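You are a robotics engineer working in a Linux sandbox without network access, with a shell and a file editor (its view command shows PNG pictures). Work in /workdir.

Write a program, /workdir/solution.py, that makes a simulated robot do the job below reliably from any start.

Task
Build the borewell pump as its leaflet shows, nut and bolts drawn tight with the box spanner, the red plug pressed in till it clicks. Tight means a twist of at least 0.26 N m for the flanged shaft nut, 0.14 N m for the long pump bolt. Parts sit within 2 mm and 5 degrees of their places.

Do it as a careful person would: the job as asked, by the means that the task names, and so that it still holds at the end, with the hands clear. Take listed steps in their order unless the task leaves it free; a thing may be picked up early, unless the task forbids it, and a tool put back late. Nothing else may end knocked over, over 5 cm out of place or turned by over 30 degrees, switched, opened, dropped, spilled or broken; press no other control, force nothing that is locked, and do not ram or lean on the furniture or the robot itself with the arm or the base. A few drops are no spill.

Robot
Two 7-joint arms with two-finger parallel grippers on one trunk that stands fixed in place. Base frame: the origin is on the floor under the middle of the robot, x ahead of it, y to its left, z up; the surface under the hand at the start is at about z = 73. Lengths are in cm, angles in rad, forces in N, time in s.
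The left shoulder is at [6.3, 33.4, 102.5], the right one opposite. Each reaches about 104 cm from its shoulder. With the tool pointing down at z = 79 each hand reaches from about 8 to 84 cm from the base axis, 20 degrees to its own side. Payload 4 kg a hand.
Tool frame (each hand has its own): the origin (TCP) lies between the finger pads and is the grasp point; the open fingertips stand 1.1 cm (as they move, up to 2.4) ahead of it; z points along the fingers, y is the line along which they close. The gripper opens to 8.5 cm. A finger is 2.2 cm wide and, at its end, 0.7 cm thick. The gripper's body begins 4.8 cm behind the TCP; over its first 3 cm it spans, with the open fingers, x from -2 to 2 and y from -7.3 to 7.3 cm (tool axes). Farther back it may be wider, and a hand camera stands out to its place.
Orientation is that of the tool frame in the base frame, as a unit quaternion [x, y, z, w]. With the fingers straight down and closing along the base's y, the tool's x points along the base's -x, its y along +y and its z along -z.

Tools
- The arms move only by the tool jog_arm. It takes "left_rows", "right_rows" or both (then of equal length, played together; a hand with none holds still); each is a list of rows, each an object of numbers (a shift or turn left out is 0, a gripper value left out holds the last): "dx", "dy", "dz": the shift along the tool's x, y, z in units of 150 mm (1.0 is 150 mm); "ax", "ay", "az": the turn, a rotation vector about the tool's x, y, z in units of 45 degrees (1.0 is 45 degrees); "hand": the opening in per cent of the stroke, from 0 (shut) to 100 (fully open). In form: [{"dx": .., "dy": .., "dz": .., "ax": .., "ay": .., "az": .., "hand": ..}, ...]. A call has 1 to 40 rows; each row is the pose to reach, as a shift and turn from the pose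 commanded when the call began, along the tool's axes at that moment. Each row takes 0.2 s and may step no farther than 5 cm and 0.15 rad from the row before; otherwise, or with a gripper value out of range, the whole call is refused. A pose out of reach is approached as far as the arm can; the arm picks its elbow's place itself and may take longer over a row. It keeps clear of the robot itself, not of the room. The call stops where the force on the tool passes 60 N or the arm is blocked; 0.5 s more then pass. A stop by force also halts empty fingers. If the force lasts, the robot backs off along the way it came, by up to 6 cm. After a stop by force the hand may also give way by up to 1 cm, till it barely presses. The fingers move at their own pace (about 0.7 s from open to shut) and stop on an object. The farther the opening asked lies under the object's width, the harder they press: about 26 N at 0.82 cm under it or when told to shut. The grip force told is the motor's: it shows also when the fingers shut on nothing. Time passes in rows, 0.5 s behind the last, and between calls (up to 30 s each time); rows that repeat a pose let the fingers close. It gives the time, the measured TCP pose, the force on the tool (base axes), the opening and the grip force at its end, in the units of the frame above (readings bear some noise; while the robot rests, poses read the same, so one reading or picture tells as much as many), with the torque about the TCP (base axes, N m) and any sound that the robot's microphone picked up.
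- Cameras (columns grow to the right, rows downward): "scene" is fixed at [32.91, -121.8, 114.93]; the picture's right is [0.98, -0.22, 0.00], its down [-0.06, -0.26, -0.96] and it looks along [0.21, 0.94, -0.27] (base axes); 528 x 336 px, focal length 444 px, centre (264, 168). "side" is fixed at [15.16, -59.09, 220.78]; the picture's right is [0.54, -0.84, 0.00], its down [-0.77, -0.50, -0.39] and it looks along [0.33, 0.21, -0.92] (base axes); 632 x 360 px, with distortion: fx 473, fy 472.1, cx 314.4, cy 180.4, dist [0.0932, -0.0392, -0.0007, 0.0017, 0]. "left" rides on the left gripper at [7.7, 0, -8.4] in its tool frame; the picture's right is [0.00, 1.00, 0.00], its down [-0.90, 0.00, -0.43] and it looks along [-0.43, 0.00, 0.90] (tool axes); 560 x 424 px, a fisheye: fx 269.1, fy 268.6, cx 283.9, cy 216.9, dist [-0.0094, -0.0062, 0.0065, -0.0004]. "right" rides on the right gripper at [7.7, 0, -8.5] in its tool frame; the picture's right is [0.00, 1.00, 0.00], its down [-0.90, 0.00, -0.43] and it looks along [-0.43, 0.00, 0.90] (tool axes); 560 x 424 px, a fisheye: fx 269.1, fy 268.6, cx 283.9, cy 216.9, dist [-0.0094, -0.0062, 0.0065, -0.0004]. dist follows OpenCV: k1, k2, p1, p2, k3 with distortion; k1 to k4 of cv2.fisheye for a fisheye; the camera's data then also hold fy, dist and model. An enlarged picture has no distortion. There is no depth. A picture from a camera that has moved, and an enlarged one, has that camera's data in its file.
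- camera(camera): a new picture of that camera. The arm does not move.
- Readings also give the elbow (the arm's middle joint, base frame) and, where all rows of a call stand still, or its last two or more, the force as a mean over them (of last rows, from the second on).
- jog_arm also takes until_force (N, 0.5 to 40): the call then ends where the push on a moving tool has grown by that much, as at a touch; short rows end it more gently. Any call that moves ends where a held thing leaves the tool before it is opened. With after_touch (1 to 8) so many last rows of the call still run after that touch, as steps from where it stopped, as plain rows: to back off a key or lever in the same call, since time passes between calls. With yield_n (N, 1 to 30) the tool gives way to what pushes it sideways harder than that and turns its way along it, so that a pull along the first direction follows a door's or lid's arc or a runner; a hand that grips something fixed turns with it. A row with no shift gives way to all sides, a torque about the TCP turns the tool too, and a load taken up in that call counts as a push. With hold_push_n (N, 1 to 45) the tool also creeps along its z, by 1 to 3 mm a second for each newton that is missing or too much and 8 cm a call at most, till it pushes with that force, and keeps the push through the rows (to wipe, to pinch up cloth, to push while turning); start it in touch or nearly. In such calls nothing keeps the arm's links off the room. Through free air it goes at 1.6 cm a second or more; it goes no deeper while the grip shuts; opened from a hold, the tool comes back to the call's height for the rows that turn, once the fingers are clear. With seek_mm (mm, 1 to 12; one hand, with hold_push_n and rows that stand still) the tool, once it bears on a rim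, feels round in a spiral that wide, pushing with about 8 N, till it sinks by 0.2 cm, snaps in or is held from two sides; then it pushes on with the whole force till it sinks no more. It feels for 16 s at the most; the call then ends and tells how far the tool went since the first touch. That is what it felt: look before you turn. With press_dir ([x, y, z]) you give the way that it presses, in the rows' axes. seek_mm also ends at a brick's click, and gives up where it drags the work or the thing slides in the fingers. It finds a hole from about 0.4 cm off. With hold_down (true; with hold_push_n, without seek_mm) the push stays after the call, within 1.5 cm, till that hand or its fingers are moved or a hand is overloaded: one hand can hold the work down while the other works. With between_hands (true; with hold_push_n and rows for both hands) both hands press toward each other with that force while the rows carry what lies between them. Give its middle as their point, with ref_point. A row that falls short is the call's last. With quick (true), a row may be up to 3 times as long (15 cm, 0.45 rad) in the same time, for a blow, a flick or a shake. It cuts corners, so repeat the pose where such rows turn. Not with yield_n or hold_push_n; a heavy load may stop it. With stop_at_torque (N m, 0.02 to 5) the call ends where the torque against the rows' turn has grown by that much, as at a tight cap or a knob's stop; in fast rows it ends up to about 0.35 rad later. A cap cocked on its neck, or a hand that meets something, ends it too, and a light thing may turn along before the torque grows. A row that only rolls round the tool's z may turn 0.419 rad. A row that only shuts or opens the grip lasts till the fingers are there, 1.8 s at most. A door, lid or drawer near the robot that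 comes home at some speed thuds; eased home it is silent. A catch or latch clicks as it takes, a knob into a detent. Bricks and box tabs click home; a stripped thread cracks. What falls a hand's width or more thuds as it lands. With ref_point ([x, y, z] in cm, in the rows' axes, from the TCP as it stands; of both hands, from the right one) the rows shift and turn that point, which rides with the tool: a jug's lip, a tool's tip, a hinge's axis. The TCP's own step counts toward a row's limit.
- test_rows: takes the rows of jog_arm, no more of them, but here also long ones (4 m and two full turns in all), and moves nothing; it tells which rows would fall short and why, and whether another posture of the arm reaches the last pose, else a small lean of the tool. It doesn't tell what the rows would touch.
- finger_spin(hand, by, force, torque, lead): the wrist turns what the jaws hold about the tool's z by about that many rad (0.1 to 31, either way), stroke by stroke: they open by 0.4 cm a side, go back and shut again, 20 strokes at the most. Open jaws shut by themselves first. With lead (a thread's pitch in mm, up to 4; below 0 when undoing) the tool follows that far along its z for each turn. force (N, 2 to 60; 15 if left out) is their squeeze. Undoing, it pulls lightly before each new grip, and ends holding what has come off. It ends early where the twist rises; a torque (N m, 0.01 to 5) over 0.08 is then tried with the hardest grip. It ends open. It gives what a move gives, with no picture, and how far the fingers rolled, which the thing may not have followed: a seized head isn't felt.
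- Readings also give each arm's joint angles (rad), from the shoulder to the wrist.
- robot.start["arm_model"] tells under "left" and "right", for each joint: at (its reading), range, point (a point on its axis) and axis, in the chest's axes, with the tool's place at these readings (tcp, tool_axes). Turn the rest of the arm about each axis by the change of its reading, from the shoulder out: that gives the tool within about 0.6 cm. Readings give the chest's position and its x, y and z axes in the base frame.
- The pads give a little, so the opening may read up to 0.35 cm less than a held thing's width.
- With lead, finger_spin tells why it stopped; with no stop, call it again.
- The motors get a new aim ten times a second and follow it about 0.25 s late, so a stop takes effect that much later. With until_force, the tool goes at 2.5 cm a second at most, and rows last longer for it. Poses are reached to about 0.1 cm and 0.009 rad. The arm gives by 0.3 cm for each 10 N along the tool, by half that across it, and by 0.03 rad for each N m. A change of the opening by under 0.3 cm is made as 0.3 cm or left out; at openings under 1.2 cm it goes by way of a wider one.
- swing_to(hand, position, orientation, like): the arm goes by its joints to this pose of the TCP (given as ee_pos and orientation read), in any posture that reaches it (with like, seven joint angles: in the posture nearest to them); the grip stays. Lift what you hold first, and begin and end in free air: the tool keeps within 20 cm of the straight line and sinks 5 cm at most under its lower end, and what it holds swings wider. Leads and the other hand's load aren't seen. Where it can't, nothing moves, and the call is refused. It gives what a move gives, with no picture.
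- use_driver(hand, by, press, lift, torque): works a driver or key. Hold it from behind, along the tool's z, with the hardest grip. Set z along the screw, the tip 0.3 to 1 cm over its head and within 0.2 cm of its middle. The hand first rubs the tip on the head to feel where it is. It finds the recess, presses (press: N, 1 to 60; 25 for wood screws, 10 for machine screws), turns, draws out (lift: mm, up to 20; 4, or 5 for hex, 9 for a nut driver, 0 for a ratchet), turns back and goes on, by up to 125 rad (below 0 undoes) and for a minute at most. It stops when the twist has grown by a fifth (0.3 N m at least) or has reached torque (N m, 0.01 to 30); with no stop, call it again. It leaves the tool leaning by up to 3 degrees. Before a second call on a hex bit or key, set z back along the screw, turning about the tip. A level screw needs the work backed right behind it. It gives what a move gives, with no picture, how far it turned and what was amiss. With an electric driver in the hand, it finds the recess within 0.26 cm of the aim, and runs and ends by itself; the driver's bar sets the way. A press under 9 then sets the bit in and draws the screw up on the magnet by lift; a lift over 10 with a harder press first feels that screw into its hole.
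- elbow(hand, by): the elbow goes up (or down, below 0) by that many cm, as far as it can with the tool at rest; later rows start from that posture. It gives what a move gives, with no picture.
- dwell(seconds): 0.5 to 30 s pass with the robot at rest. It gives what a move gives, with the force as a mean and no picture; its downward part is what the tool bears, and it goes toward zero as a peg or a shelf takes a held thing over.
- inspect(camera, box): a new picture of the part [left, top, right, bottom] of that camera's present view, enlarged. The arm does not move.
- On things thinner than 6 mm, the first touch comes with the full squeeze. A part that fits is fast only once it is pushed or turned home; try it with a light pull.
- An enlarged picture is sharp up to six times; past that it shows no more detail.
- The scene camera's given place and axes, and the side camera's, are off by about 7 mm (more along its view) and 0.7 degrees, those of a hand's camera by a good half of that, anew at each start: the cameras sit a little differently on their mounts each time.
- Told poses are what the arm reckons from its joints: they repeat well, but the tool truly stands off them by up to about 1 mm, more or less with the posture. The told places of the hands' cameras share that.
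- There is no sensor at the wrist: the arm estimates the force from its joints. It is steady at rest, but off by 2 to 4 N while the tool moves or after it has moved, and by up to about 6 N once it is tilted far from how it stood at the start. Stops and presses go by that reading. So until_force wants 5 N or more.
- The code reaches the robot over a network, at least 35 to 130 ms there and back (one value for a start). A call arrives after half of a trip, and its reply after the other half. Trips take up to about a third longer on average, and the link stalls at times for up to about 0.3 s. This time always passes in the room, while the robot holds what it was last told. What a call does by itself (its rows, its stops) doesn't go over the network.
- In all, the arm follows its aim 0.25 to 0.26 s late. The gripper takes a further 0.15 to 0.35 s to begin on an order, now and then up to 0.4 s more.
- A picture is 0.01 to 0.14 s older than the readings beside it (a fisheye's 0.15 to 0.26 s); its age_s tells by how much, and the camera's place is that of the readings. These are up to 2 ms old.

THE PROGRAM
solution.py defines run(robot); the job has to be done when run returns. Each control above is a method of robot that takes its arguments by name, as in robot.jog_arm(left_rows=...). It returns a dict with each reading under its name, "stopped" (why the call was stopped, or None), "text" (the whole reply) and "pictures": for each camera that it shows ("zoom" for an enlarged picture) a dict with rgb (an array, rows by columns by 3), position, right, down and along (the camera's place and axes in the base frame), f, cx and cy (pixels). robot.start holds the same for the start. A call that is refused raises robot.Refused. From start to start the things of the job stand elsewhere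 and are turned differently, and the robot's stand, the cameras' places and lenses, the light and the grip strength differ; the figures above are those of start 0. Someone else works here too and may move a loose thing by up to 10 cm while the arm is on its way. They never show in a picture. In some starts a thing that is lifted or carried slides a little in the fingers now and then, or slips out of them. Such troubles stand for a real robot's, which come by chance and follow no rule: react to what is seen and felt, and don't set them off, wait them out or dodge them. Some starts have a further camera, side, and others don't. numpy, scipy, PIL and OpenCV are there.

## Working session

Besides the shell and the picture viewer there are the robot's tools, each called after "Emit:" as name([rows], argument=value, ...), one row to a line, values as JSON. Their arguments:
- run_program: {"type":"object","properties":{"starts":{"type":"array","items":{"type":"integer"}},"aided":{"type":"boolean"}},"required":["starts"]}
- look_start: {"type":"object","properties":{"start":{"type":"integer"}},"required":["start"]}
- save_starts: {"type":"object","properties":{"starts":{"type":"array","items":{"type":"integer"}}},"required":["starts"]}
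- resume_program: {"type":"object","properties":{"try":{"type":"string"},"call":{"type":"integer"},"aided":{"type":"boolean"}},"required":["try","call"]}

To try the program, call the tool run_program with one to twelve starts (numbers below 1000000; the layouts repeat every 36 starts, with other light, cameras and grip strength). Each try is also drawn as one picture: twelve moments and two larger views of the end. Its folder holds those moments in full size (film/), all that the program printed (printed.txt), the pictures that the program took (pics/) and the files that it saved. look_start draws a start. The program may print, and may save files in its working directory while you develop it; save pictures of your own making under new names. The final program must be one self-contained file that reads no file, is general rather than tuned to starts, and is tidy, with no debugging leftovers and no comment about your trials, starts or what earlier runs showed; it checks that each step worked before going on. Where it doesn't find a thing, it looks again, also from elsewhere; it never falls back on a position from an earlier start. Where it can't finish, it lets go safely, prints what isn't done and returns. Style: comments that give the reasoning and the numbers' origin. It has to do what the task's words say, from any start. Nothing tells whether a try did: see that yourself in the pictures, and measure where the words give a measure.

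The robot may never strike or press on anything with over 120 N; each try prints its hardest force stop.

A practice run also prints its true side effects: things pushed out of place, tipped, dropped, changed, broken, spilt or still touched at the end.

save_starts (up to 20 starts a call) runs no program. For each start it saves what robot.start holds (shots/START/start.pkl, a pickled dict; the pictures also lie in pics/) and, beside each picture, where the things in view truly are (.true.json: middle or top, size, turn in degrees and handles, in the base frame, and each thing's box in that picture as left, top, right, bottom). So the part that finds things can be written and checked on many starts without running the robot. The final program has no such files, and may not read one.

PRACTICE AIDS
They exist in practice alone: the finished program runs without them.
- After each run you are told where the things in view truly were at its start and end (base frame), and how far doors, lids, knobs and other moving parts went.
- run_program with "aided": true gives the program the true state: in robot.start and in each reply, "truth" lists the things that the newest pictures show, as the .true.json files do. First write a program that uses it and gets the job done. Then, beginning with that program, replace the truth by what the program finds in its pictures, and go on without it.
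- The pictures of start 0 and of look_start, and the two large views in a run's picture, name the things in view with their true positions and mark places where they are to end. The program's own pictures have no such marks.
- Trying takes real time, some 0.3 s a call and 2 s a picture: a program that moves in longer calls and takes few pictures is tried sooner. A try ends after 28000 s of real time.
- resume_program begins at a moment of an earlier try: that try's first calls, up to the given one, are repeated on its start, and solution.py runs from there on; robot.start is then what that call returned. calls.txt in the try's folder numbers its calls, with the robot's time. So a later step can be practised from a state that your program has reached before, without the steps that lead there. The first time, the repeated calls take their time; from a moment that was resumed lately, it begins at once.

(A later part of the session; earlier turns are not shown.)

```bash
cd /workdir && ls && cat mk.sh fin.sh ev.sh && wc -l src/*.py && cat src/j_build.py
```

```text
arm.py
dbg.py
dev.py
ends.py
ev.sh
ex1.py
ex10.py
ex11.py
ex12.py
ex13.py
ex14.py
ex15.py
ex16.py
ex17.py
ex18.py
ex2.py
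ex3.py
ex4.py
ex5.py
ex6.py
ex7.py
ex8.py
ex9.py
fin.sh
final_v1.py
fix3.npy
lg.sh
lib0.py
m1.py
m2.py
mk.sh
mos.py
ov.py
ovs.sh
pics
pre1.py
rect.py
rs.sh
runs
sheet.py
shots
solution.py
src
src_old
src_old10
src_old11
src_old12
src_old2
src_old3
src_old4
src_old5
src_old6
src_old7
src_old8
src_old9
start0
sub.py
t1.py
t10.py
t11.py
t12.py
t13.py
t14.py
t15.py
t16.py
t17.py
t18.py
t19.py
t2.py
t20.py
t21.py
t22.py
t23.py
t24.py
t25.py
t3.py
t30.py
t31.py
t32.py
t4.py
t5.py
t6.py
t7.py
t8.py
t9.py
tw.py
v
#!/bin/bash
cd /workdir; cat src/*.py "$@" > solution.py; python3 -c "import ast;ast.parse(open('solution.py').read())" && wc -l solution.py
#!/bin/bash
cd /workdir; cat src/*.py | grep -v '# DBG$' > solution.py; python3 -c "import ast;ast.parse(open('solution.py').read())" && wc -l solution.py
#!/bin/bash
# ev.sh RUN : events per start
for d in $(ls -dv /workdir/runs/$(printf %03d $1)_*); do l=$d/log.txt
echo "- ${d##*start}: stock $(grep -c ' stock' $l) short[$(awk '$1=="short" && $2>0.25{printf "%s ",$2}' $l)] nosink $(awk '$1=="sunk" && $2<0.33' $l | wc -l) $(grep -E "^SLIP|^AGAIN|missed|^   push |fish|turn (left|right)|Stopped|Traceback" $l | sed -E 's/ keeps slipping.*//; s/ +/ /g; s/ lean .*//; s/\[.*//; s/SLIP the/SLIP/; s/ tilt//' | tr '\n' ';' | cut -c1-400)"; done
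   115 src/a_head.py
   325 src/b_vision.py
   200 src/c_shapes.py
   171 src/d_hand.py
    34 src/e_calib.py
   198 src/f_survey.py
    92 src/g_room.py
   194 src/h_arm.py
   197 src/h_picker.py
   186 src/i_finder.py
   258 src/i_fitter.py
   312 src/j_build.py
    12 src/k_run.py
  2294 total


# ---------------------------------------------------------------- the steps of the leaflet

class Builder(Fitter):
    """Puts the pump together."""

    def __init__(self, robot):
        super().__init__(robot)
        self.pump = base_shape()  # Grows with each part that is fitted.
        self.top = STUD
        self.parts = {}  # The part last fitted of each kind.
        self.bolts = {}  # By the side of the pump that they are on.
        self.tip_error = 0.0  # How much higher the spanner's tip is than the camera makes it.

    @property
    def mishaps(self):
        """What can end a step. A ValueError comes of a fit that has nothing to go on."""
        return Trouble, self.robot.Refused, ValueError

    def start(self):
        self.left.move(Pose(self.left.shoulder + [36, 9, 10], self.left.pose.R), 4)
        self.hand.swing(self.hand.posture(self.hand.station(0, 50, 42)))

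    def check(self, thing, turn):
        """Measures a part on the pump from a slant, where its height shows as a shift."""
        hand, kind, place = self.hand, thing.kind, thing.pose
        heading, middle = hand.bearing(place.p) + turn, place([0, 0, kind.face])
        hand.travel(hand.aimed(middle + 17 * UP - 10 * level(heading), heading, 30 * DEG))
        view = hand.look(middle, max(kind.bulk[:2]) + max(kind.radius, 2.5) + 1.5)
        view.screen = kind.shape, place
        pump = locate(view, self.pump, [self.base], 0.3, leeway(0.1, 0)).pose
        view.screen = self.pump, pump
        guesses = [pose.moved(pump.p - self.base.p + high * UP)
                   for high in (0.8, 0, 0.4) for pose in kind.turnings(place, 12 * (kind is HEAD))]
        fit = locate(view, kind.shape, guesses, 0.1, leeway([0.05, 0.05, 0.2], [1.5, 1.5, 3 if kind.period else 0]), 4)
        return Fit(fit.pose.moved(self.base.p - pump.p), fit.score)

    def seated(self, thing, felt=True):
        """Whether a part sits in its place; if not, it is marked to be taken again. If the hand
        has `felt` it go down, only two pictures that agree can overrule that."""
        fits = []
        for turn in (EASY, 100 * DEG):
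            fits.append(self.check(thing, turn))
            off = fits[-1].pose.beyond(thing.pose)
            # The head's lugs have to stand over those of the base, for the bolts to find their threads.
            askew = fits[-1].pose.tilt > 4 * DEG or (thing.kind is HEAD and abs(off[5]) > 2 * DEG)
            if fits[-1].score > SEEN and off[2] < 0.3 and not askew:
                return True
        if felt and min(fit.score for fit in fits) < SEEN:
            return True
        thing.pose = max(fits, key=lambda fit: fit.score).pose
        thing.loose = thing.perched = thing.begun = True
        return False

    def bring(self, kind, place, leans):
        """Fetches a part, and gives the tool pose that holds it over its place, just clear of the pump."""
        hand, above = self.hand, Pose([*place.p[:2], self.base.p[2] + self.top + 0.8], place.R)
        if hand.load is None:
            self.fetch(kind, leans, above)
        return hand.delivery(hand.load.pose, above, 0 if kind in (NUT, BOLT) else kind.period)

    def fitted(self, thing):
        seat = thing.pose.p[2] - self.base.p[2]
        self.wanted.remove(thing.kind)
        self.pump.stacked(thing.kind.shape, seat)
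        self.top = max(self.top, seat + thing.kind.height)
        self.parts[thing.kind] = thing

    def stack(self, kind, seat, drop=0.1, on=None):
        """Fits a part whose underside belongs `seat` over the table; it is let go `drop` above
        that. It is aimed by the whole pump, or by the one part that it goes `on`."""
        hand, place = self.hand, self.base @ Pose([0, 0, seat])
        for _ in range(3):
            try:
                over = self.bring(kind, place, LEANS)
                # A washer from the table is held from above, so the hand cannot take it so far down the shaft.
                high = drop + 2.5 * (kind is WASHER and not hand.taken.perched)
                if on:
                    self.insert(place, over, (on.shape, self.parts[on].pose), high)
                else:  # The casing parts have play on each other; following them only part way keeps them straight.
                    self.insert(place, over, (self.pump, self.base), high, trust=0.6)
                if kind is IMPELLER:  # It has 5 degrees of play on the shaft, and the nut will drag it clockwise.
                    hand.ease(hand.pose.turned(about_z(2.5 * DEG), (hand.pose @ hand.load.pose).p))
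                thing, felt = hand.let_go(place), True
            except Slipped:
                if math.dist(hand.pose.p[:2], place.p[:2]) > 6:
                    raise
                thing, felt = hand.taken, False  # It has fallen over the pump, and maybe into its place.
                thing.pose, thing.loose = place, False
            if self.seated(thing, felt):
                self.fitted(thing)
                return
        raise Trouble(f'the {kind.name} does not sit in its place')

    def run_down(self, thing):
        """Turns the nut or bolt between the jaws down its thread, of 1 mm pitch, till it is snug."""
        hand, start, turns = self.hand, self.hand.pose.p, 0
        for _ in range(6):
            reply = hand.read(self.robot.finger_spin(hand=hand.side, by=31, lead=1.0, torque=0.05))
            turns += reply['fingers rolled'] / (2 * math.pi)
            hand.pose = hand.measured
            print('   z', hand.pose.p)  # DBG
            if hand.said('twist'):
                return
            if hand.width < 1.5:
                hand.grip(1.7)
            if turns < 0.1 and 'nothing' in reply['text']:  # The jaws find none; it has to be sought and set anew.
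                thing.loose = thing.begun = True
                self.room.dropped.add(thing.kind)
                raise Slipped(f'the {thing.kind.name} does not stay on its thread')
            # The wrist creeps up from stroke to stroke, so it is set back onto the head; that has 6 mm to go in all.
            hand.move(Pose(start - min(0.1 * turns, 0.6) * UP, hand.pose.R), 0.3, until_force=8)
        raise Trouble('the thread does not take')

    def fit_nut(self):
        """Sets the nut on the shaft's end and runs it down."""
        if NUT not in self.parts or self.parts[NUT].loose:
            place = self.base @ Pose([0, 0, 13.8])
            self.insert(place, self.bring(NUT, place, (0,)), (SLEEVE.shape, self.parts[SLEEVE].pose), 0.6)
            self.hand.load, self.parts[NUT] = None, Thing(NUT, place)  # From here on the thread holds it.
            self.room.things.append(self.parts[NUT])
        self.run_down(self.parts[NUT])
        self.fitted(self.parts[NUT])

    def fit_bolt(self, side):
        """Puts a bolt through the head's lug on this side, where it comes to stand on its thread.
        Then takes its head from straight above, by two flats, and runs it down."""
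        hand, lug = self.hand, self.parts[HEAD].pose @ Pose([0, side * LUG, 0])
        place = lug @ Pose([0, 0, 2.6 - SHANK])
        if side not in self.bolts or self.bolts[side].loose:
            over = self.bring(BOLT, place, BOLT_LEANS)
            # A bolt from the table is held by its shank, so it has to be let go higher up.
            seen = self.insert(place, over, (EYE, lug), 0.95 if hand.taken.perched else 3.85)
            self.bolts[side] = hand.let_go(Pose(seen.p + 0.65 * UP, about_z((hand.pose @ hand.load.pose).yaw)))
        bolt = self.bolts[side]
        hand.shift(3 * UP)
        for _ in range(2):  # The first look may call for a turn of the hand; then it looks again.
            point = bolt.pose([0, 0, SHANK + 0.2 + fingertip(1.0)])
            grasps = (Pose(point, hand_axes(bolt.pose.yaw + k * BOLT.period, 0)) for k in range(6))
            grasp = min(grasps, key=hand.awkward)
            hand.move(grasp.moved(2 * UP))
            self.examine(bolt)
        hand.move(grasp, 0.3, until_force=8)
        self.run_down(bolt)
        bolt.pose = place
        self.wanted.remove(BOLT)

    def take_spanner(self):
        if self.hand.load is None:
            self.fetch(SPANNER, BOLT_LEANS[:3], self.base @ Pose([0, 0, self.top + 0.8]))

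    def holster(self, home):
        """Lowers the spanner into its hole; False if it sticks. The hole leaves 1 mm of play and has
        no chamfer. So the tube is tilted, its low edge is dipped in and drawn against the wall,
        and then it is righted."""
        hand = self.hand
        seen = self.sight(hand.delivery(hand.load.pose, home.moved(4.8 * UP), math.pi), HOLSTER, [home])
        # The picture leaves the tip 2 mm unsure along the line of sight; a touch beside the hole settles that.
        beside, ray = hand.upright(seen @ Pose([0, -2, 4.0]), math.pi), hand.load.pose.p - hand.mount.p
        hand.ease(beside.moved(0.7 * UP), 1.0)
        hand.ease(beside.moved(-0.7 * UP), 0.1, until_force=7)
        print('   touch %.2f' % (beside.p[2] - hand.measured.p[2]), hand.force)  # DBG
        hand.load.pose = hand.load.pose.moved(ray * (beside.p[2] - hand.measured.p[2]) / (beside.R @ ray)[2])
        hand.ease(hand.pose.moved(0.7 * UP))
        goal = hand.upright(seen, math.pi)
        out = level(hand.heading(goal))
        # The tip's way, as shift ahead, height and tilt; the hole's mouth is 4 cm up.
        dip = (-0.15, 4.7, 10), (-0.15, 4.0, 10), (0.12, 3.95, 10), (0.05, 3.6, 10), (0, 3.2, 0)
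        way = [goal.moved(z * UP).turned(spin(np.cross(UP, out) * tilt * DEG), seen.p + z * UP).moved(x * out)
               for x, z, tilt in dip]
        hand.ease(way[0], 1.0)
        hand.carry([pose for a, b in zip(way, way[1:]) for pose in hand.glide(a, b, 0.15, 0.03)], until_force=14)
        for aside in ASIDE[1:]:  # The socket can catch once more 1.2 cm in; then it is tried a little aside.
            short = hand.lower(goal.moved(0.15 * UP + about_z(hand.heading(goal)) @ aside))
            if short < 0.3:
                return True
            hand.ease(hand.pose.moved(0.4 * UP))
            if short > 3.15:  # It is still on top of the rack, where more pushes would only swing it in the fingers.
                break
        return False

    def put_spanner_back(self):
        home = self.rack @ Pose([0, -4.6, 0.4])
        for _ in range(3):
            self.take_spanner()
            if self.holster(home):
                spanner = self.hand.let_go(home, loose=True, perched=True)
                self.hand.shift(HOVER * UP)
                if (self.examine(spanner) > SEEN or self.study(spanner)) and math.dist(spanner.pose.p, home.p) < 0.7:
                    return
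                spanner.begun = True
        raise Trouble('the spanner does not go back into the rack')

    def engage(self, thing):
        """Sets the spanner's socket on a hexagon head; False if it rides on top of it."""
        hand, kind = self.hand, thing.kind
        flats = Pose([0, 0, 0], about_z(30 * DEG))  # The socket's flats face along the handle.
        for _ in range(2):  # The first look may call for a turn of the hand; then it looks again.
            above = Pose([*thing.pose.p[:2], self.base.p[2] + self.top + 0.7], thing.pose.R) @ flats
            over = hand.delivery(hand.load.pose, above, kind.period)
            seen = self.sight(over, kind.shape, kind.turnings(thing.pose, 30))
            turn, thing.pose = wrap(seen.yaw - thing.pose.yaw, kind.period), Pose(thing.pose.p, seen.R)
            if abs(turn) < 8 * DEG:
                break
        # The tip's place is least sure along the line of sight; earlier touches tell how far it is off.
        ray = hand.pose.R @ (hand.load.pose.p - hand.mount.p)
        seen = seen.moved(-self.tip_error * ray / ray[2])
        start = hand.upright(seen.moved((kind.height + 0.2) * UP) @ flats, kind.period)
        hand.lower(start)
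        # Rocked to and fro under a light push, it slides down its chamfer from 2 mm off.
        hand.carry([start.turned(about_z(8 * DEG * math.sin(i * math.pi / 4)), seen.p) for i in range(21)],
                   hold_push_n=7, press_dir=(-UP @ start.R).tolist())
        sunk = start.p[2] - hand.pose.p[2] - 0.2 - 0.12  # The arm gives 1.2 mm under that push.
        print('   sunk %.2f' % sunk)  # DBG
        depth = (0.76 if kind is NUT else 0.66) * (sunk > 0.33)  # The hexagon's height over the flange.
        self.tip_error = np.clip(self.tip_error + 0.8 * (sunk - depth), -0.4, 0.4)
        hand.ease(hand.pose.moved((0.25 if sunk > 0.33 else 1.5) * UP))
        return sunk > 0.33

    def wrench(self, torque):
        """One stroke of the spanner, in short steps; True once the twist is there. The torque
        reading is off by up to 0.2 N m, so the twist also has to pry the jaws apart a little,
        which takes about 0.45 N m."""
        hand = self.hand
        start, axis, idle, width = hand.pose, (hand.pose @ hand.load.pose).p, hand.torque[2], hand.width
        turn, tight = 0, False
        while not tight and turn < 95 and hand.bend(start.turned(about_z(-(turn + 7) * DEG), axis)):
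            turn += 7
            hand.ease(start.turned(about_z(-turn * DEG), axis))
            twist, spread = hand.torque[2] - idle, hand.width - width
            print('    turn', turn, 'twist %.2f (%.2f) spread %.2f' % (twist, hand.torque[2], spread))  # DBG
            tight = (twist > torque and spread > 0.04) or (twist > torque / 2 and spread > 0.25)
        # Turned back into the middle of its 13 degrees of play, the socket comes off freely.
        hand.ease(start.turned(about_z(-(turn - (11 if tight else 8)) * DEG), axis))
        hand.ease(hand.pose.moved(1.5 * UP))
        hand.ease(start.moved(1.5 * UP))
        return tight

    def tighten(self, thing, torque):
        self.take_spanner()
        for _ in range(10):
            if self.engage(thing) and self.wrench(torque):
                return
        raise Trouble(f'the {thing.kind.name} does not come tight')

    def press_plug(self):
        hand, place = self.hand, self.parts[PLUG].pose
        finger = Pose(place([0, 0, PLUG.height + fingertip(0) + 1.0]), hand_axes(hand.bearing(place.p) + EASY, 0))
        hand.travel(finger, 0)
        for force in (15, 32):
            hand.move(finger.moved(-2.5 * UP), 0.1, until_force=force)
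            clicked = hand.said('snap') or hand.said('click')
            print('   press', force, hand.measured.p[2] - finger.p[2] + 1, hand.force)  # DBG
            hand.move(finger, 0.5)
            if clicked:
                return
        raise Trouble('the plug does not click')

    def steps(self):
        """The leaflet's steps. Seats are heights over the table, summed from the parts' outlines."""
        steps = [('raise the arms', self.start), ('look round', self.set_up),
                 ('thrust washer', lambda: self.stack(WASHER, 4.2, 1.4))]
        for i in range(4):
            steps += [(f'impeller {i + 1}', lambda i=i: self.stack(IMPELLER, 4.6 + 2 * i, 0.35)),
                      (f'bowl {i + 1}', lambda i=i: self.stack(BOWL, 4.5 + 2 * i))]
        return steps + [
            ('sleeve', lambda: self.stack(SLEEVE, 12.6, 0.3)),
            ('shaft nut', self.fit_nut),
            ('tighten the nut', lambda: self.tighten(self.parts[NUT], 0.65)),
            ('spanner back after the nut', self.put_spanner_back),
            ('valve body', lambda: self.stack(VALVE, 12.5)),
            ('poppet', lambda: self.stack(POPPET, 15.2)),
            ('discharge head', lambda: self.stack(HEAD, 15.9)),
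            ('first bolt', lambda: self.fit_bolt(1)),
            ('second bolt', lambda: self.fit_bolt(-1)),
            ('tighten the first bolt', lambda: self.tighten(self.bolts[1], 0.45)),
            ('tighten the second bolt', lambda: self.tighten(self.bolts[-1], 0.45)),
            ('spanner back after the bolts', self.put_spanner_back),
            ('plug', lambda: self.stack(PLUG, 19.6, 0.2, HEAD)),
            ('press the plug', self.press_plug)]

    def build(self, steps):
        """Works through the steps and strikes off each that is done. One that goes wrong is begun
        again with new pictures; a slip counts less than other trouble, since it comes by chance."""
        setbacks = 0
        while steps:
            try:
                steps[0][1]()
            except self.mishaps as mishap:
                print('SLIP' if isinstance(mishap, Slipped) else 'AGAIN ' + _tb.format_exc()[-600:], mishap, self.hand.pose.p)  # DBG
                self.hand.look()  # DBG
                setbacks += 1 if isinstance(mishap, Slipped) else 2
                if setbacks > 5:
                    raise
            else:
                mark(self, steps[0][0])  # DBG
                setbacks = 0
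                steps.pop(0)

    def withdraw(self):
        """Leaves the hand empty and clear of the work."""
        hand = self.hand
        for attempt in range(3):  # Whatever becomes of the load, the hand still has to go.
            try:
                if hand.load and hand.load.kind is SPANNER and not attempt:
                    self.put_spanner_back()
                elif hand.load and attempt < 2:
                    self.lay_aside()
                return hand.retire()
            except self.mishaps as mishap:
                print(f'While the hand was being taken clear: {mishap}.')
```

```bash
cd /workdir && ls runs | tail -5 && cat ex15.py && cut -c1-170 runs/079*/log.txt | head -150
```

```text
076_start35
077_start29
077_start65
078_start29
079_start29

@guarded
def run(robot):
    global measure_load
    f=restore(robot,_CK); hand=f.hand; home=f.rack@Pose([0,-4.6,0.4]); real=Builder.holster; ml=measure_load
    def cycle(name):
        c=_N['call']; f.build([(name,f.put_spanner_back)]); say(name,'ok',_N['call']-c,f.spare(SPANNER)[0].pose.p-home.p)
    for i in range(_REPS): cycle('plain')
    n=[0]
    def blind(*a):
        self=f; n[0]+=1; return None if n[0]<=3 else ml(*a)
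    measure_load=blind; cycle('blind'); measure_load=ml
    n=[0]
    def beside(self,h):
        n[0]+=1
        if n[0]>1: return real(self,h)
        p=hand.delivery(hand.load.pose,home.moved(4.8*UP),math.pi); hand.travel(p); way=-home.R[:,0]*np.sign(home.R[0,0])
        g=p.moved(way*4.6-4.8*UP).turned(spin(np.cross(UP,way)*-22*DEG),home.p+way*4.6); hand.ease(g.moved(5*UP),1.0); hand.ease(g.moved(-0.3*UP),until_force=6); return True
    Builder.holster=beside; cycle('beside')
    f.withdraw(); say('DONE')
resumed, off by [-0.06   0.04  -0.29  -0.001  0.    -0.003]
  #559 held SPANNER 0.81 d [-0.08 -0.1   0.17 -0.66 -0.95  1.13] sd [0.03 0.   0.04 0.11 0.29 4.93]
  #561 sight HOLE 0.82 d [-0.02 -0.1   0.05  0.    0.    0.  ] sd [0.03 0.01 0.04 0.   0.   0.  ]
  #563 t1306 jog_arm {'until_force': 7} | stopped in row 10 (right hand): the force on the tool changed by as much as was asked; the commanded pose now lies on the row's 
   touch -0.29 [ 0.2 -1.2  2.8]
   short -0.06 [-0.7 -1.5  0.5]
  #572 examine SPANNER 0.82 d [ 0.08 -0.04 -0.05  0.25 -0.09 -0.62] sd [0.09 0.11 0.04 0.72 0.38 0.12]
== plain at call 572 t 1322
   plan spanner cost 4.7 lean -25 turn 157
  #576 examine SPANNER 0.84 d [ 0.04  0.02 -0.04  0.13  0.1   0.03] sd [0.09 0.11 0.04 0.7  0.39 0.12]
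   plan spanner cost 4.7 lean -25 turn 157
  #584 held SPANNER 0.71 d [ 0.14 -0.04 -0.18 -0.21  0.74  0.21] sd [0.03 0.   0.04 0.12 0.31 4.94]
  #586 sight HOLE 0.77 d [-0.04 -0.11  0.06  0.    0.    0.  ] sd [0.02 0.01 0.04 0.   0.   0.  ]
  #588 t1345 jog_arm {'until_force': 7} | stopped in row 14 (right hand): the force on the tool changed by as much as was asked; the commanded pose now lies on the row's 
   touch -0.08 [ 0.  -1.5  2.2]
   short -0.08 [ 1.2 -1.   0.4]
  #597 examine SPANNER 0.84 d [ 0.02 -0.09 -0.03  0.24 -0.1  -0.21] sd [0.09 0.11 0.04 0.7  0.39 0.12]
== plain at call 597 t 1360
   plan spanner cost 3.2 lean -30 turn 157
  #601 examine SPANNER 0.84 d [ 0.06 -0.01 -0.04  0.06 -0.09 -0.05] sd [0.08 0.07 0.03 0.43 0.36 0.11]
   plan spanner cost 3.2 lean -30 turn 157
  #609 held SPANNER 0.80 d [-0.12 -0.    0.23  0.29 -0.73  0.86] sd [0.03 0.   0.03 0.12 0.3  4.87]
  #611 sight HOLE 0.79 d [-0.02 -0.11  0.06  0.    0.    0.  ] sd [0.03 0.01 0.04 0.   0.   0.  ]
  #613 t1384 jog_arm {'until_force': 7} | stopped in row 11 (right hand): the force on the tool changed by as much as was asked; the commanded pose now lies on the row's 
   touch -0.26 [-0.1 -0.8  2.1]
   short -0.05 [-0.1 -0.7  0.6]
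  #622 examine SPANNER 0.83 d [ 0.05 -0.11 -0.03  0.21 -0.08 -1.12] sd [0.09 0.06 0.04 0.37 0.36 0.12]
== plain at call 622 t 1399
   plan spanner cost 3.1 lean -30 turn 156
  #626 examine SPANNER 0.84 d [ 0.06  0.   -0.04  0.01 -0.09  0.04] sd [0.08 0.07 0.03 0.47 0.36 0.11]
   plan spanner cost 3.1 lean -30 turn 156
  #634 held SPANNER 0.79 d [-0.24 -0.05  0.14 -0.03 -0.23  0.04] sd [0.03 0.   0.04 0.1  0.29 4.94]
  #636 sight HOLE 0.78 d [-0.03 -0.09  0.07  0.    0.    0.  ] sd [0.03 0.01 0.04 0.   0.   0.  ]
  #638 t1422 jog_arm {'until_force': 7} | stopped in row 11 (right hand): the force on the tool changed by as much as was asked; the commanded pose now lies on the row's 
   touch -0.27 [ 0.3 -1.2  1.9]
   short -0.05 [-1.1  0.   0. ]
  #647 examine SPANNER 0.82 d [ 0.07 -0.09 -0.04  0.35 -0.14  0.47] sd [0.09 0.08 0.04 0.47 0.37 0.12]
== plain at call 647 t 1438
   plan spanner cost 3.2 lean -30 turn 158
  #651 examine SPANNER 0.83 d [ 0.05  0.03 -0.04  0.06  0.    0.  ] sd [0.09 0.07 0.03 0.44 0.37 0.11]
   plan spanner cost 3.2 lean -30 turn 158
  #659 held SPANNER 0.72 d [ 0.14 -0.06 -0.25 -0.17  1.2   1.36] sd [0.03 0.   0.04 0.12 0.34 4.88]
  #661 sight HOLE 0.83 d [-0.01 -0.1   0.06  0.    0.    0.  ] sd [0.03 0.   0.04 0.   0.   0.  ]
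   touch 0.15 [-1.1 -0.9  5.2]
   short 0.05 [-1.3 -1.5  0.6]
  #673 examine SPANNER 0.83 d [ 0.03 -0.04 -0.06  0.28 -0.16 -1.48] sd [0.08 0.05 0.03 0.29 0.36 0.12]
== plain at call 673 t 1481
   plan spanner cost 4.6 lean -25 turn 156
  #677 examine SPANNER 0.84 d [ 0.07  0.01 -0.04  0.09  0.09  0.01] sd [0.09 0.11 0.04 0.7  0.4  0.12]
   plan spanner cost 5.1 lean -30 turn 156
  #685 held SPANNER 0.81 d [-0.13  0.01  0.22  0.37 -0.83  0.7 ] sd [0.03 0.   0.03 0.11 0.29 4.91]
  #687 sight HOLE 0.82 d [-0.01 -0.08  0.05  0.    0.    0.  ] sd [0.03 0.01 0.04 0.   0.   0.  ]
  #689 t1505 jog_arm {'until_force': 7} | stopped in row 14 (right hand): the force on the tool changed by as much as was asked; the commanded pose now lies on the row's 
   touch -0.28 [-0.3 -0.3  0.9]
   OFF [ 0.103 -0.019  0.67  -0.001  0.002 -0.002] [ 0.244  0.892 -0.497  1.3    0.981  0.773  1.988] ['time_s: 1512.2', 'left_ee_pos: [42.22, 42.43, 112.44]'] ['chest po
  #694 t1515 jog_arm {'until_force': 10} | stopped in row 5 (right hand): the force on the tool changed by as much as was asked; the commanded pose now lies on the row's 
   short 3.56 [-1.2 -1.8  3.1]
  #699 held SPANNER 0.78 d [-1.21 -0.06  0.54 -0.37  7.32  1.35] sd [0.02 0.   0.03 0.33 0.3  2.51]
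  #701 sight HOLE 0.79 d [-0.02 -0.08  0.07  0.    0.    0.  ] sd [0.03 0.01 0.04 0.   0.   0.  ]
  #703 t1526 jog_arm {'until_force': 7} | stopped in row 10 (right hand): the force on the tool changed by as much as was asked; the commanded pose now lies on the row's 
   touch -0.26 [-0.9 -1.6  2.4]
   short -0.03 [-0.5 -2.   1.2]
  #712 examine SPANNER 0.80 d [ 0.06  0.   -0.05  0.29 -0.11 -2.09] sd [0.08 0.03 0.03 0.18 0.32 0.12]
== plain at call 712 t 1541
   plan spanner cost 5.1 lean -30 turn 155
  #716 examine SPANNER 0.84 d [ 0.09  0.01 -0.04  0.01 -0.07  0.02] sd [0.08 0.06 0.03 0.35 0.36 0.11]
   plan spanner cost 5.1 lean -30 turn 155
AGAIN Traceback (most recent call last):
  File "solution.py", line 2259, in build
    steps[0][1]()
    ~~~~~~~~~~~^^
  File "solution.py", line 2157, in put_spanner_back
    if self.holster(home):
       ~~~~~~~~~~~~^^^^^^
  File "solution.py", line 2128, in holster
    seen = self.sight(hand.delivery(hand.load.pose, home.moved(4.8 * UP), math.pi), HOLSTER, [home])
  File "solution.py", line 1943, in sight
    raise Trouble(f'the {kind.name} does not show in the fingers')
<run_path>.Trouble: the spanner does not show in the fingers
 the spanner does not show in the fingers [49.683 -2.44  87.656]
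   plan spanner cost 0.0 lean -20 turn 128
  #749 examine SPANNER 0.73 d [-0.06 -0.04  0.    0.33  0.09  0.11] sd [0.02 0.01 0.03 0.06 0.1  0.12]
   plan spanner cost 0.0 lean -20 turn 128
  #757 held SPANNER 0.67 d [ 0.1   0.04 -0.11  0.29  0.3  -0.01] sd [0.03 0.   0.05 0.12 0.29 5.  ]
  #759 sight HOLE 0.79 d [-0.03 -0.08  0.06  0.    0.    0.  ] sd [0.02 0.   0.04 0.   0.   0.  ]
   OFF [ 0.11   0.014  0.607 -0.005  0.005  0.001] [ 0.188  0.939 -0.538  1.134  0.754  0.941  2.286] ['time_s: 1606.4', 'left_ee_pos: [42.23, 42.42, 112.44]'] ['chest po
   touch 0.09 [-1.1 -2.1  6.3]
   OFF [-0.132 -0.09  -0.618  0.    -0.003 -0.002] [ 0.304  0.831 -0.375  1.403  0.944  0.663  1.953] ['time_s: 1609.0', 'left_ee_pos: [42.26, 42.42, 112.43]'] ['chest po
   short 0.03 [-1.1 -2.1 -0.2]
  #770 examine SPANNER 0.83 d [ 0.05 -0.08 -0.01  0.28  0.04  0.24] sd [0.09 0.11 0.04 0.7  0.44 0.12]
== blind at call 770 t 1622
   plan spanner cost 3.2 lean -30 turn 158
  #774 examine SPANNER 0.84 d [ 0.06 -0.   -0.05 -0.07 -0.17 -0.01] sd [0.08 0.05 0.03 0.34 0.36 0.11]
   plan spanner cost 3.2 lean -30 turn 158
  #786 examine SPANNER 0.25 d [-0.5  -0.35 -0.04  0.67 -0.59 -6.53] sd [0.13 0.04 0.06 0.27 0.7  0.23]
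  #790,794 trace spanner 0.50 tilt 42 mid [68.45 -6.12 77.18] low 0.05 axis [ 0.66 -0.01  0.75]
  #798,802 trace spanner 0.76 tilt 43 mid [68.4  -6.59 77.57] low 0.49 axis [0.68 0.02 0.74]
   turn right spanner tilt 43 -> 0 lean -5 -> 38 head 2 turn 90 at [53.124 -3.692] drop 0.0
   plan spanner cost 0.6 lean -20 turn 90
  #815 examine SPANNER 0.69 d [-0.32  0.53 -0.02  0.3  -0.03  0.9 ] sd [0.01 0.02 0.03 0.09 0.07 0.12]
   plan spanner cost 0.6 lean -20 turn 90
  #823 held SPANNER 0.67 d [ 0.02  0.02 -0.15  0.11  0.57 -0.89] sd [0.03 0.   0.05 0.13 0.29 4.97]
  #825 sight HOLE 0.76 d [-0.02 -0.1   0.07  0.    0.    0.  ] sd [0.02 0.01 0.04 0.   0.   0.  ]
  #827 t1733 jog_arm {'until_force': 7} | stopped in row 15 (right hand): the force on the tool changed by as much as was asked; the commanded pose now lies on the row's 
   touch 0.08 [-1.2 -2.2 -0.1]
   short -0.01 [ 0.4 -1.4  0.8]
  #836 examine SPANNER 0.82 d [ 0.01 -0.14 -0.02  0.33  0.05  0.85] sd [0.09 0.11 0.04 0.7  0.44 0.12]
== beside at call 836 t 1748
```

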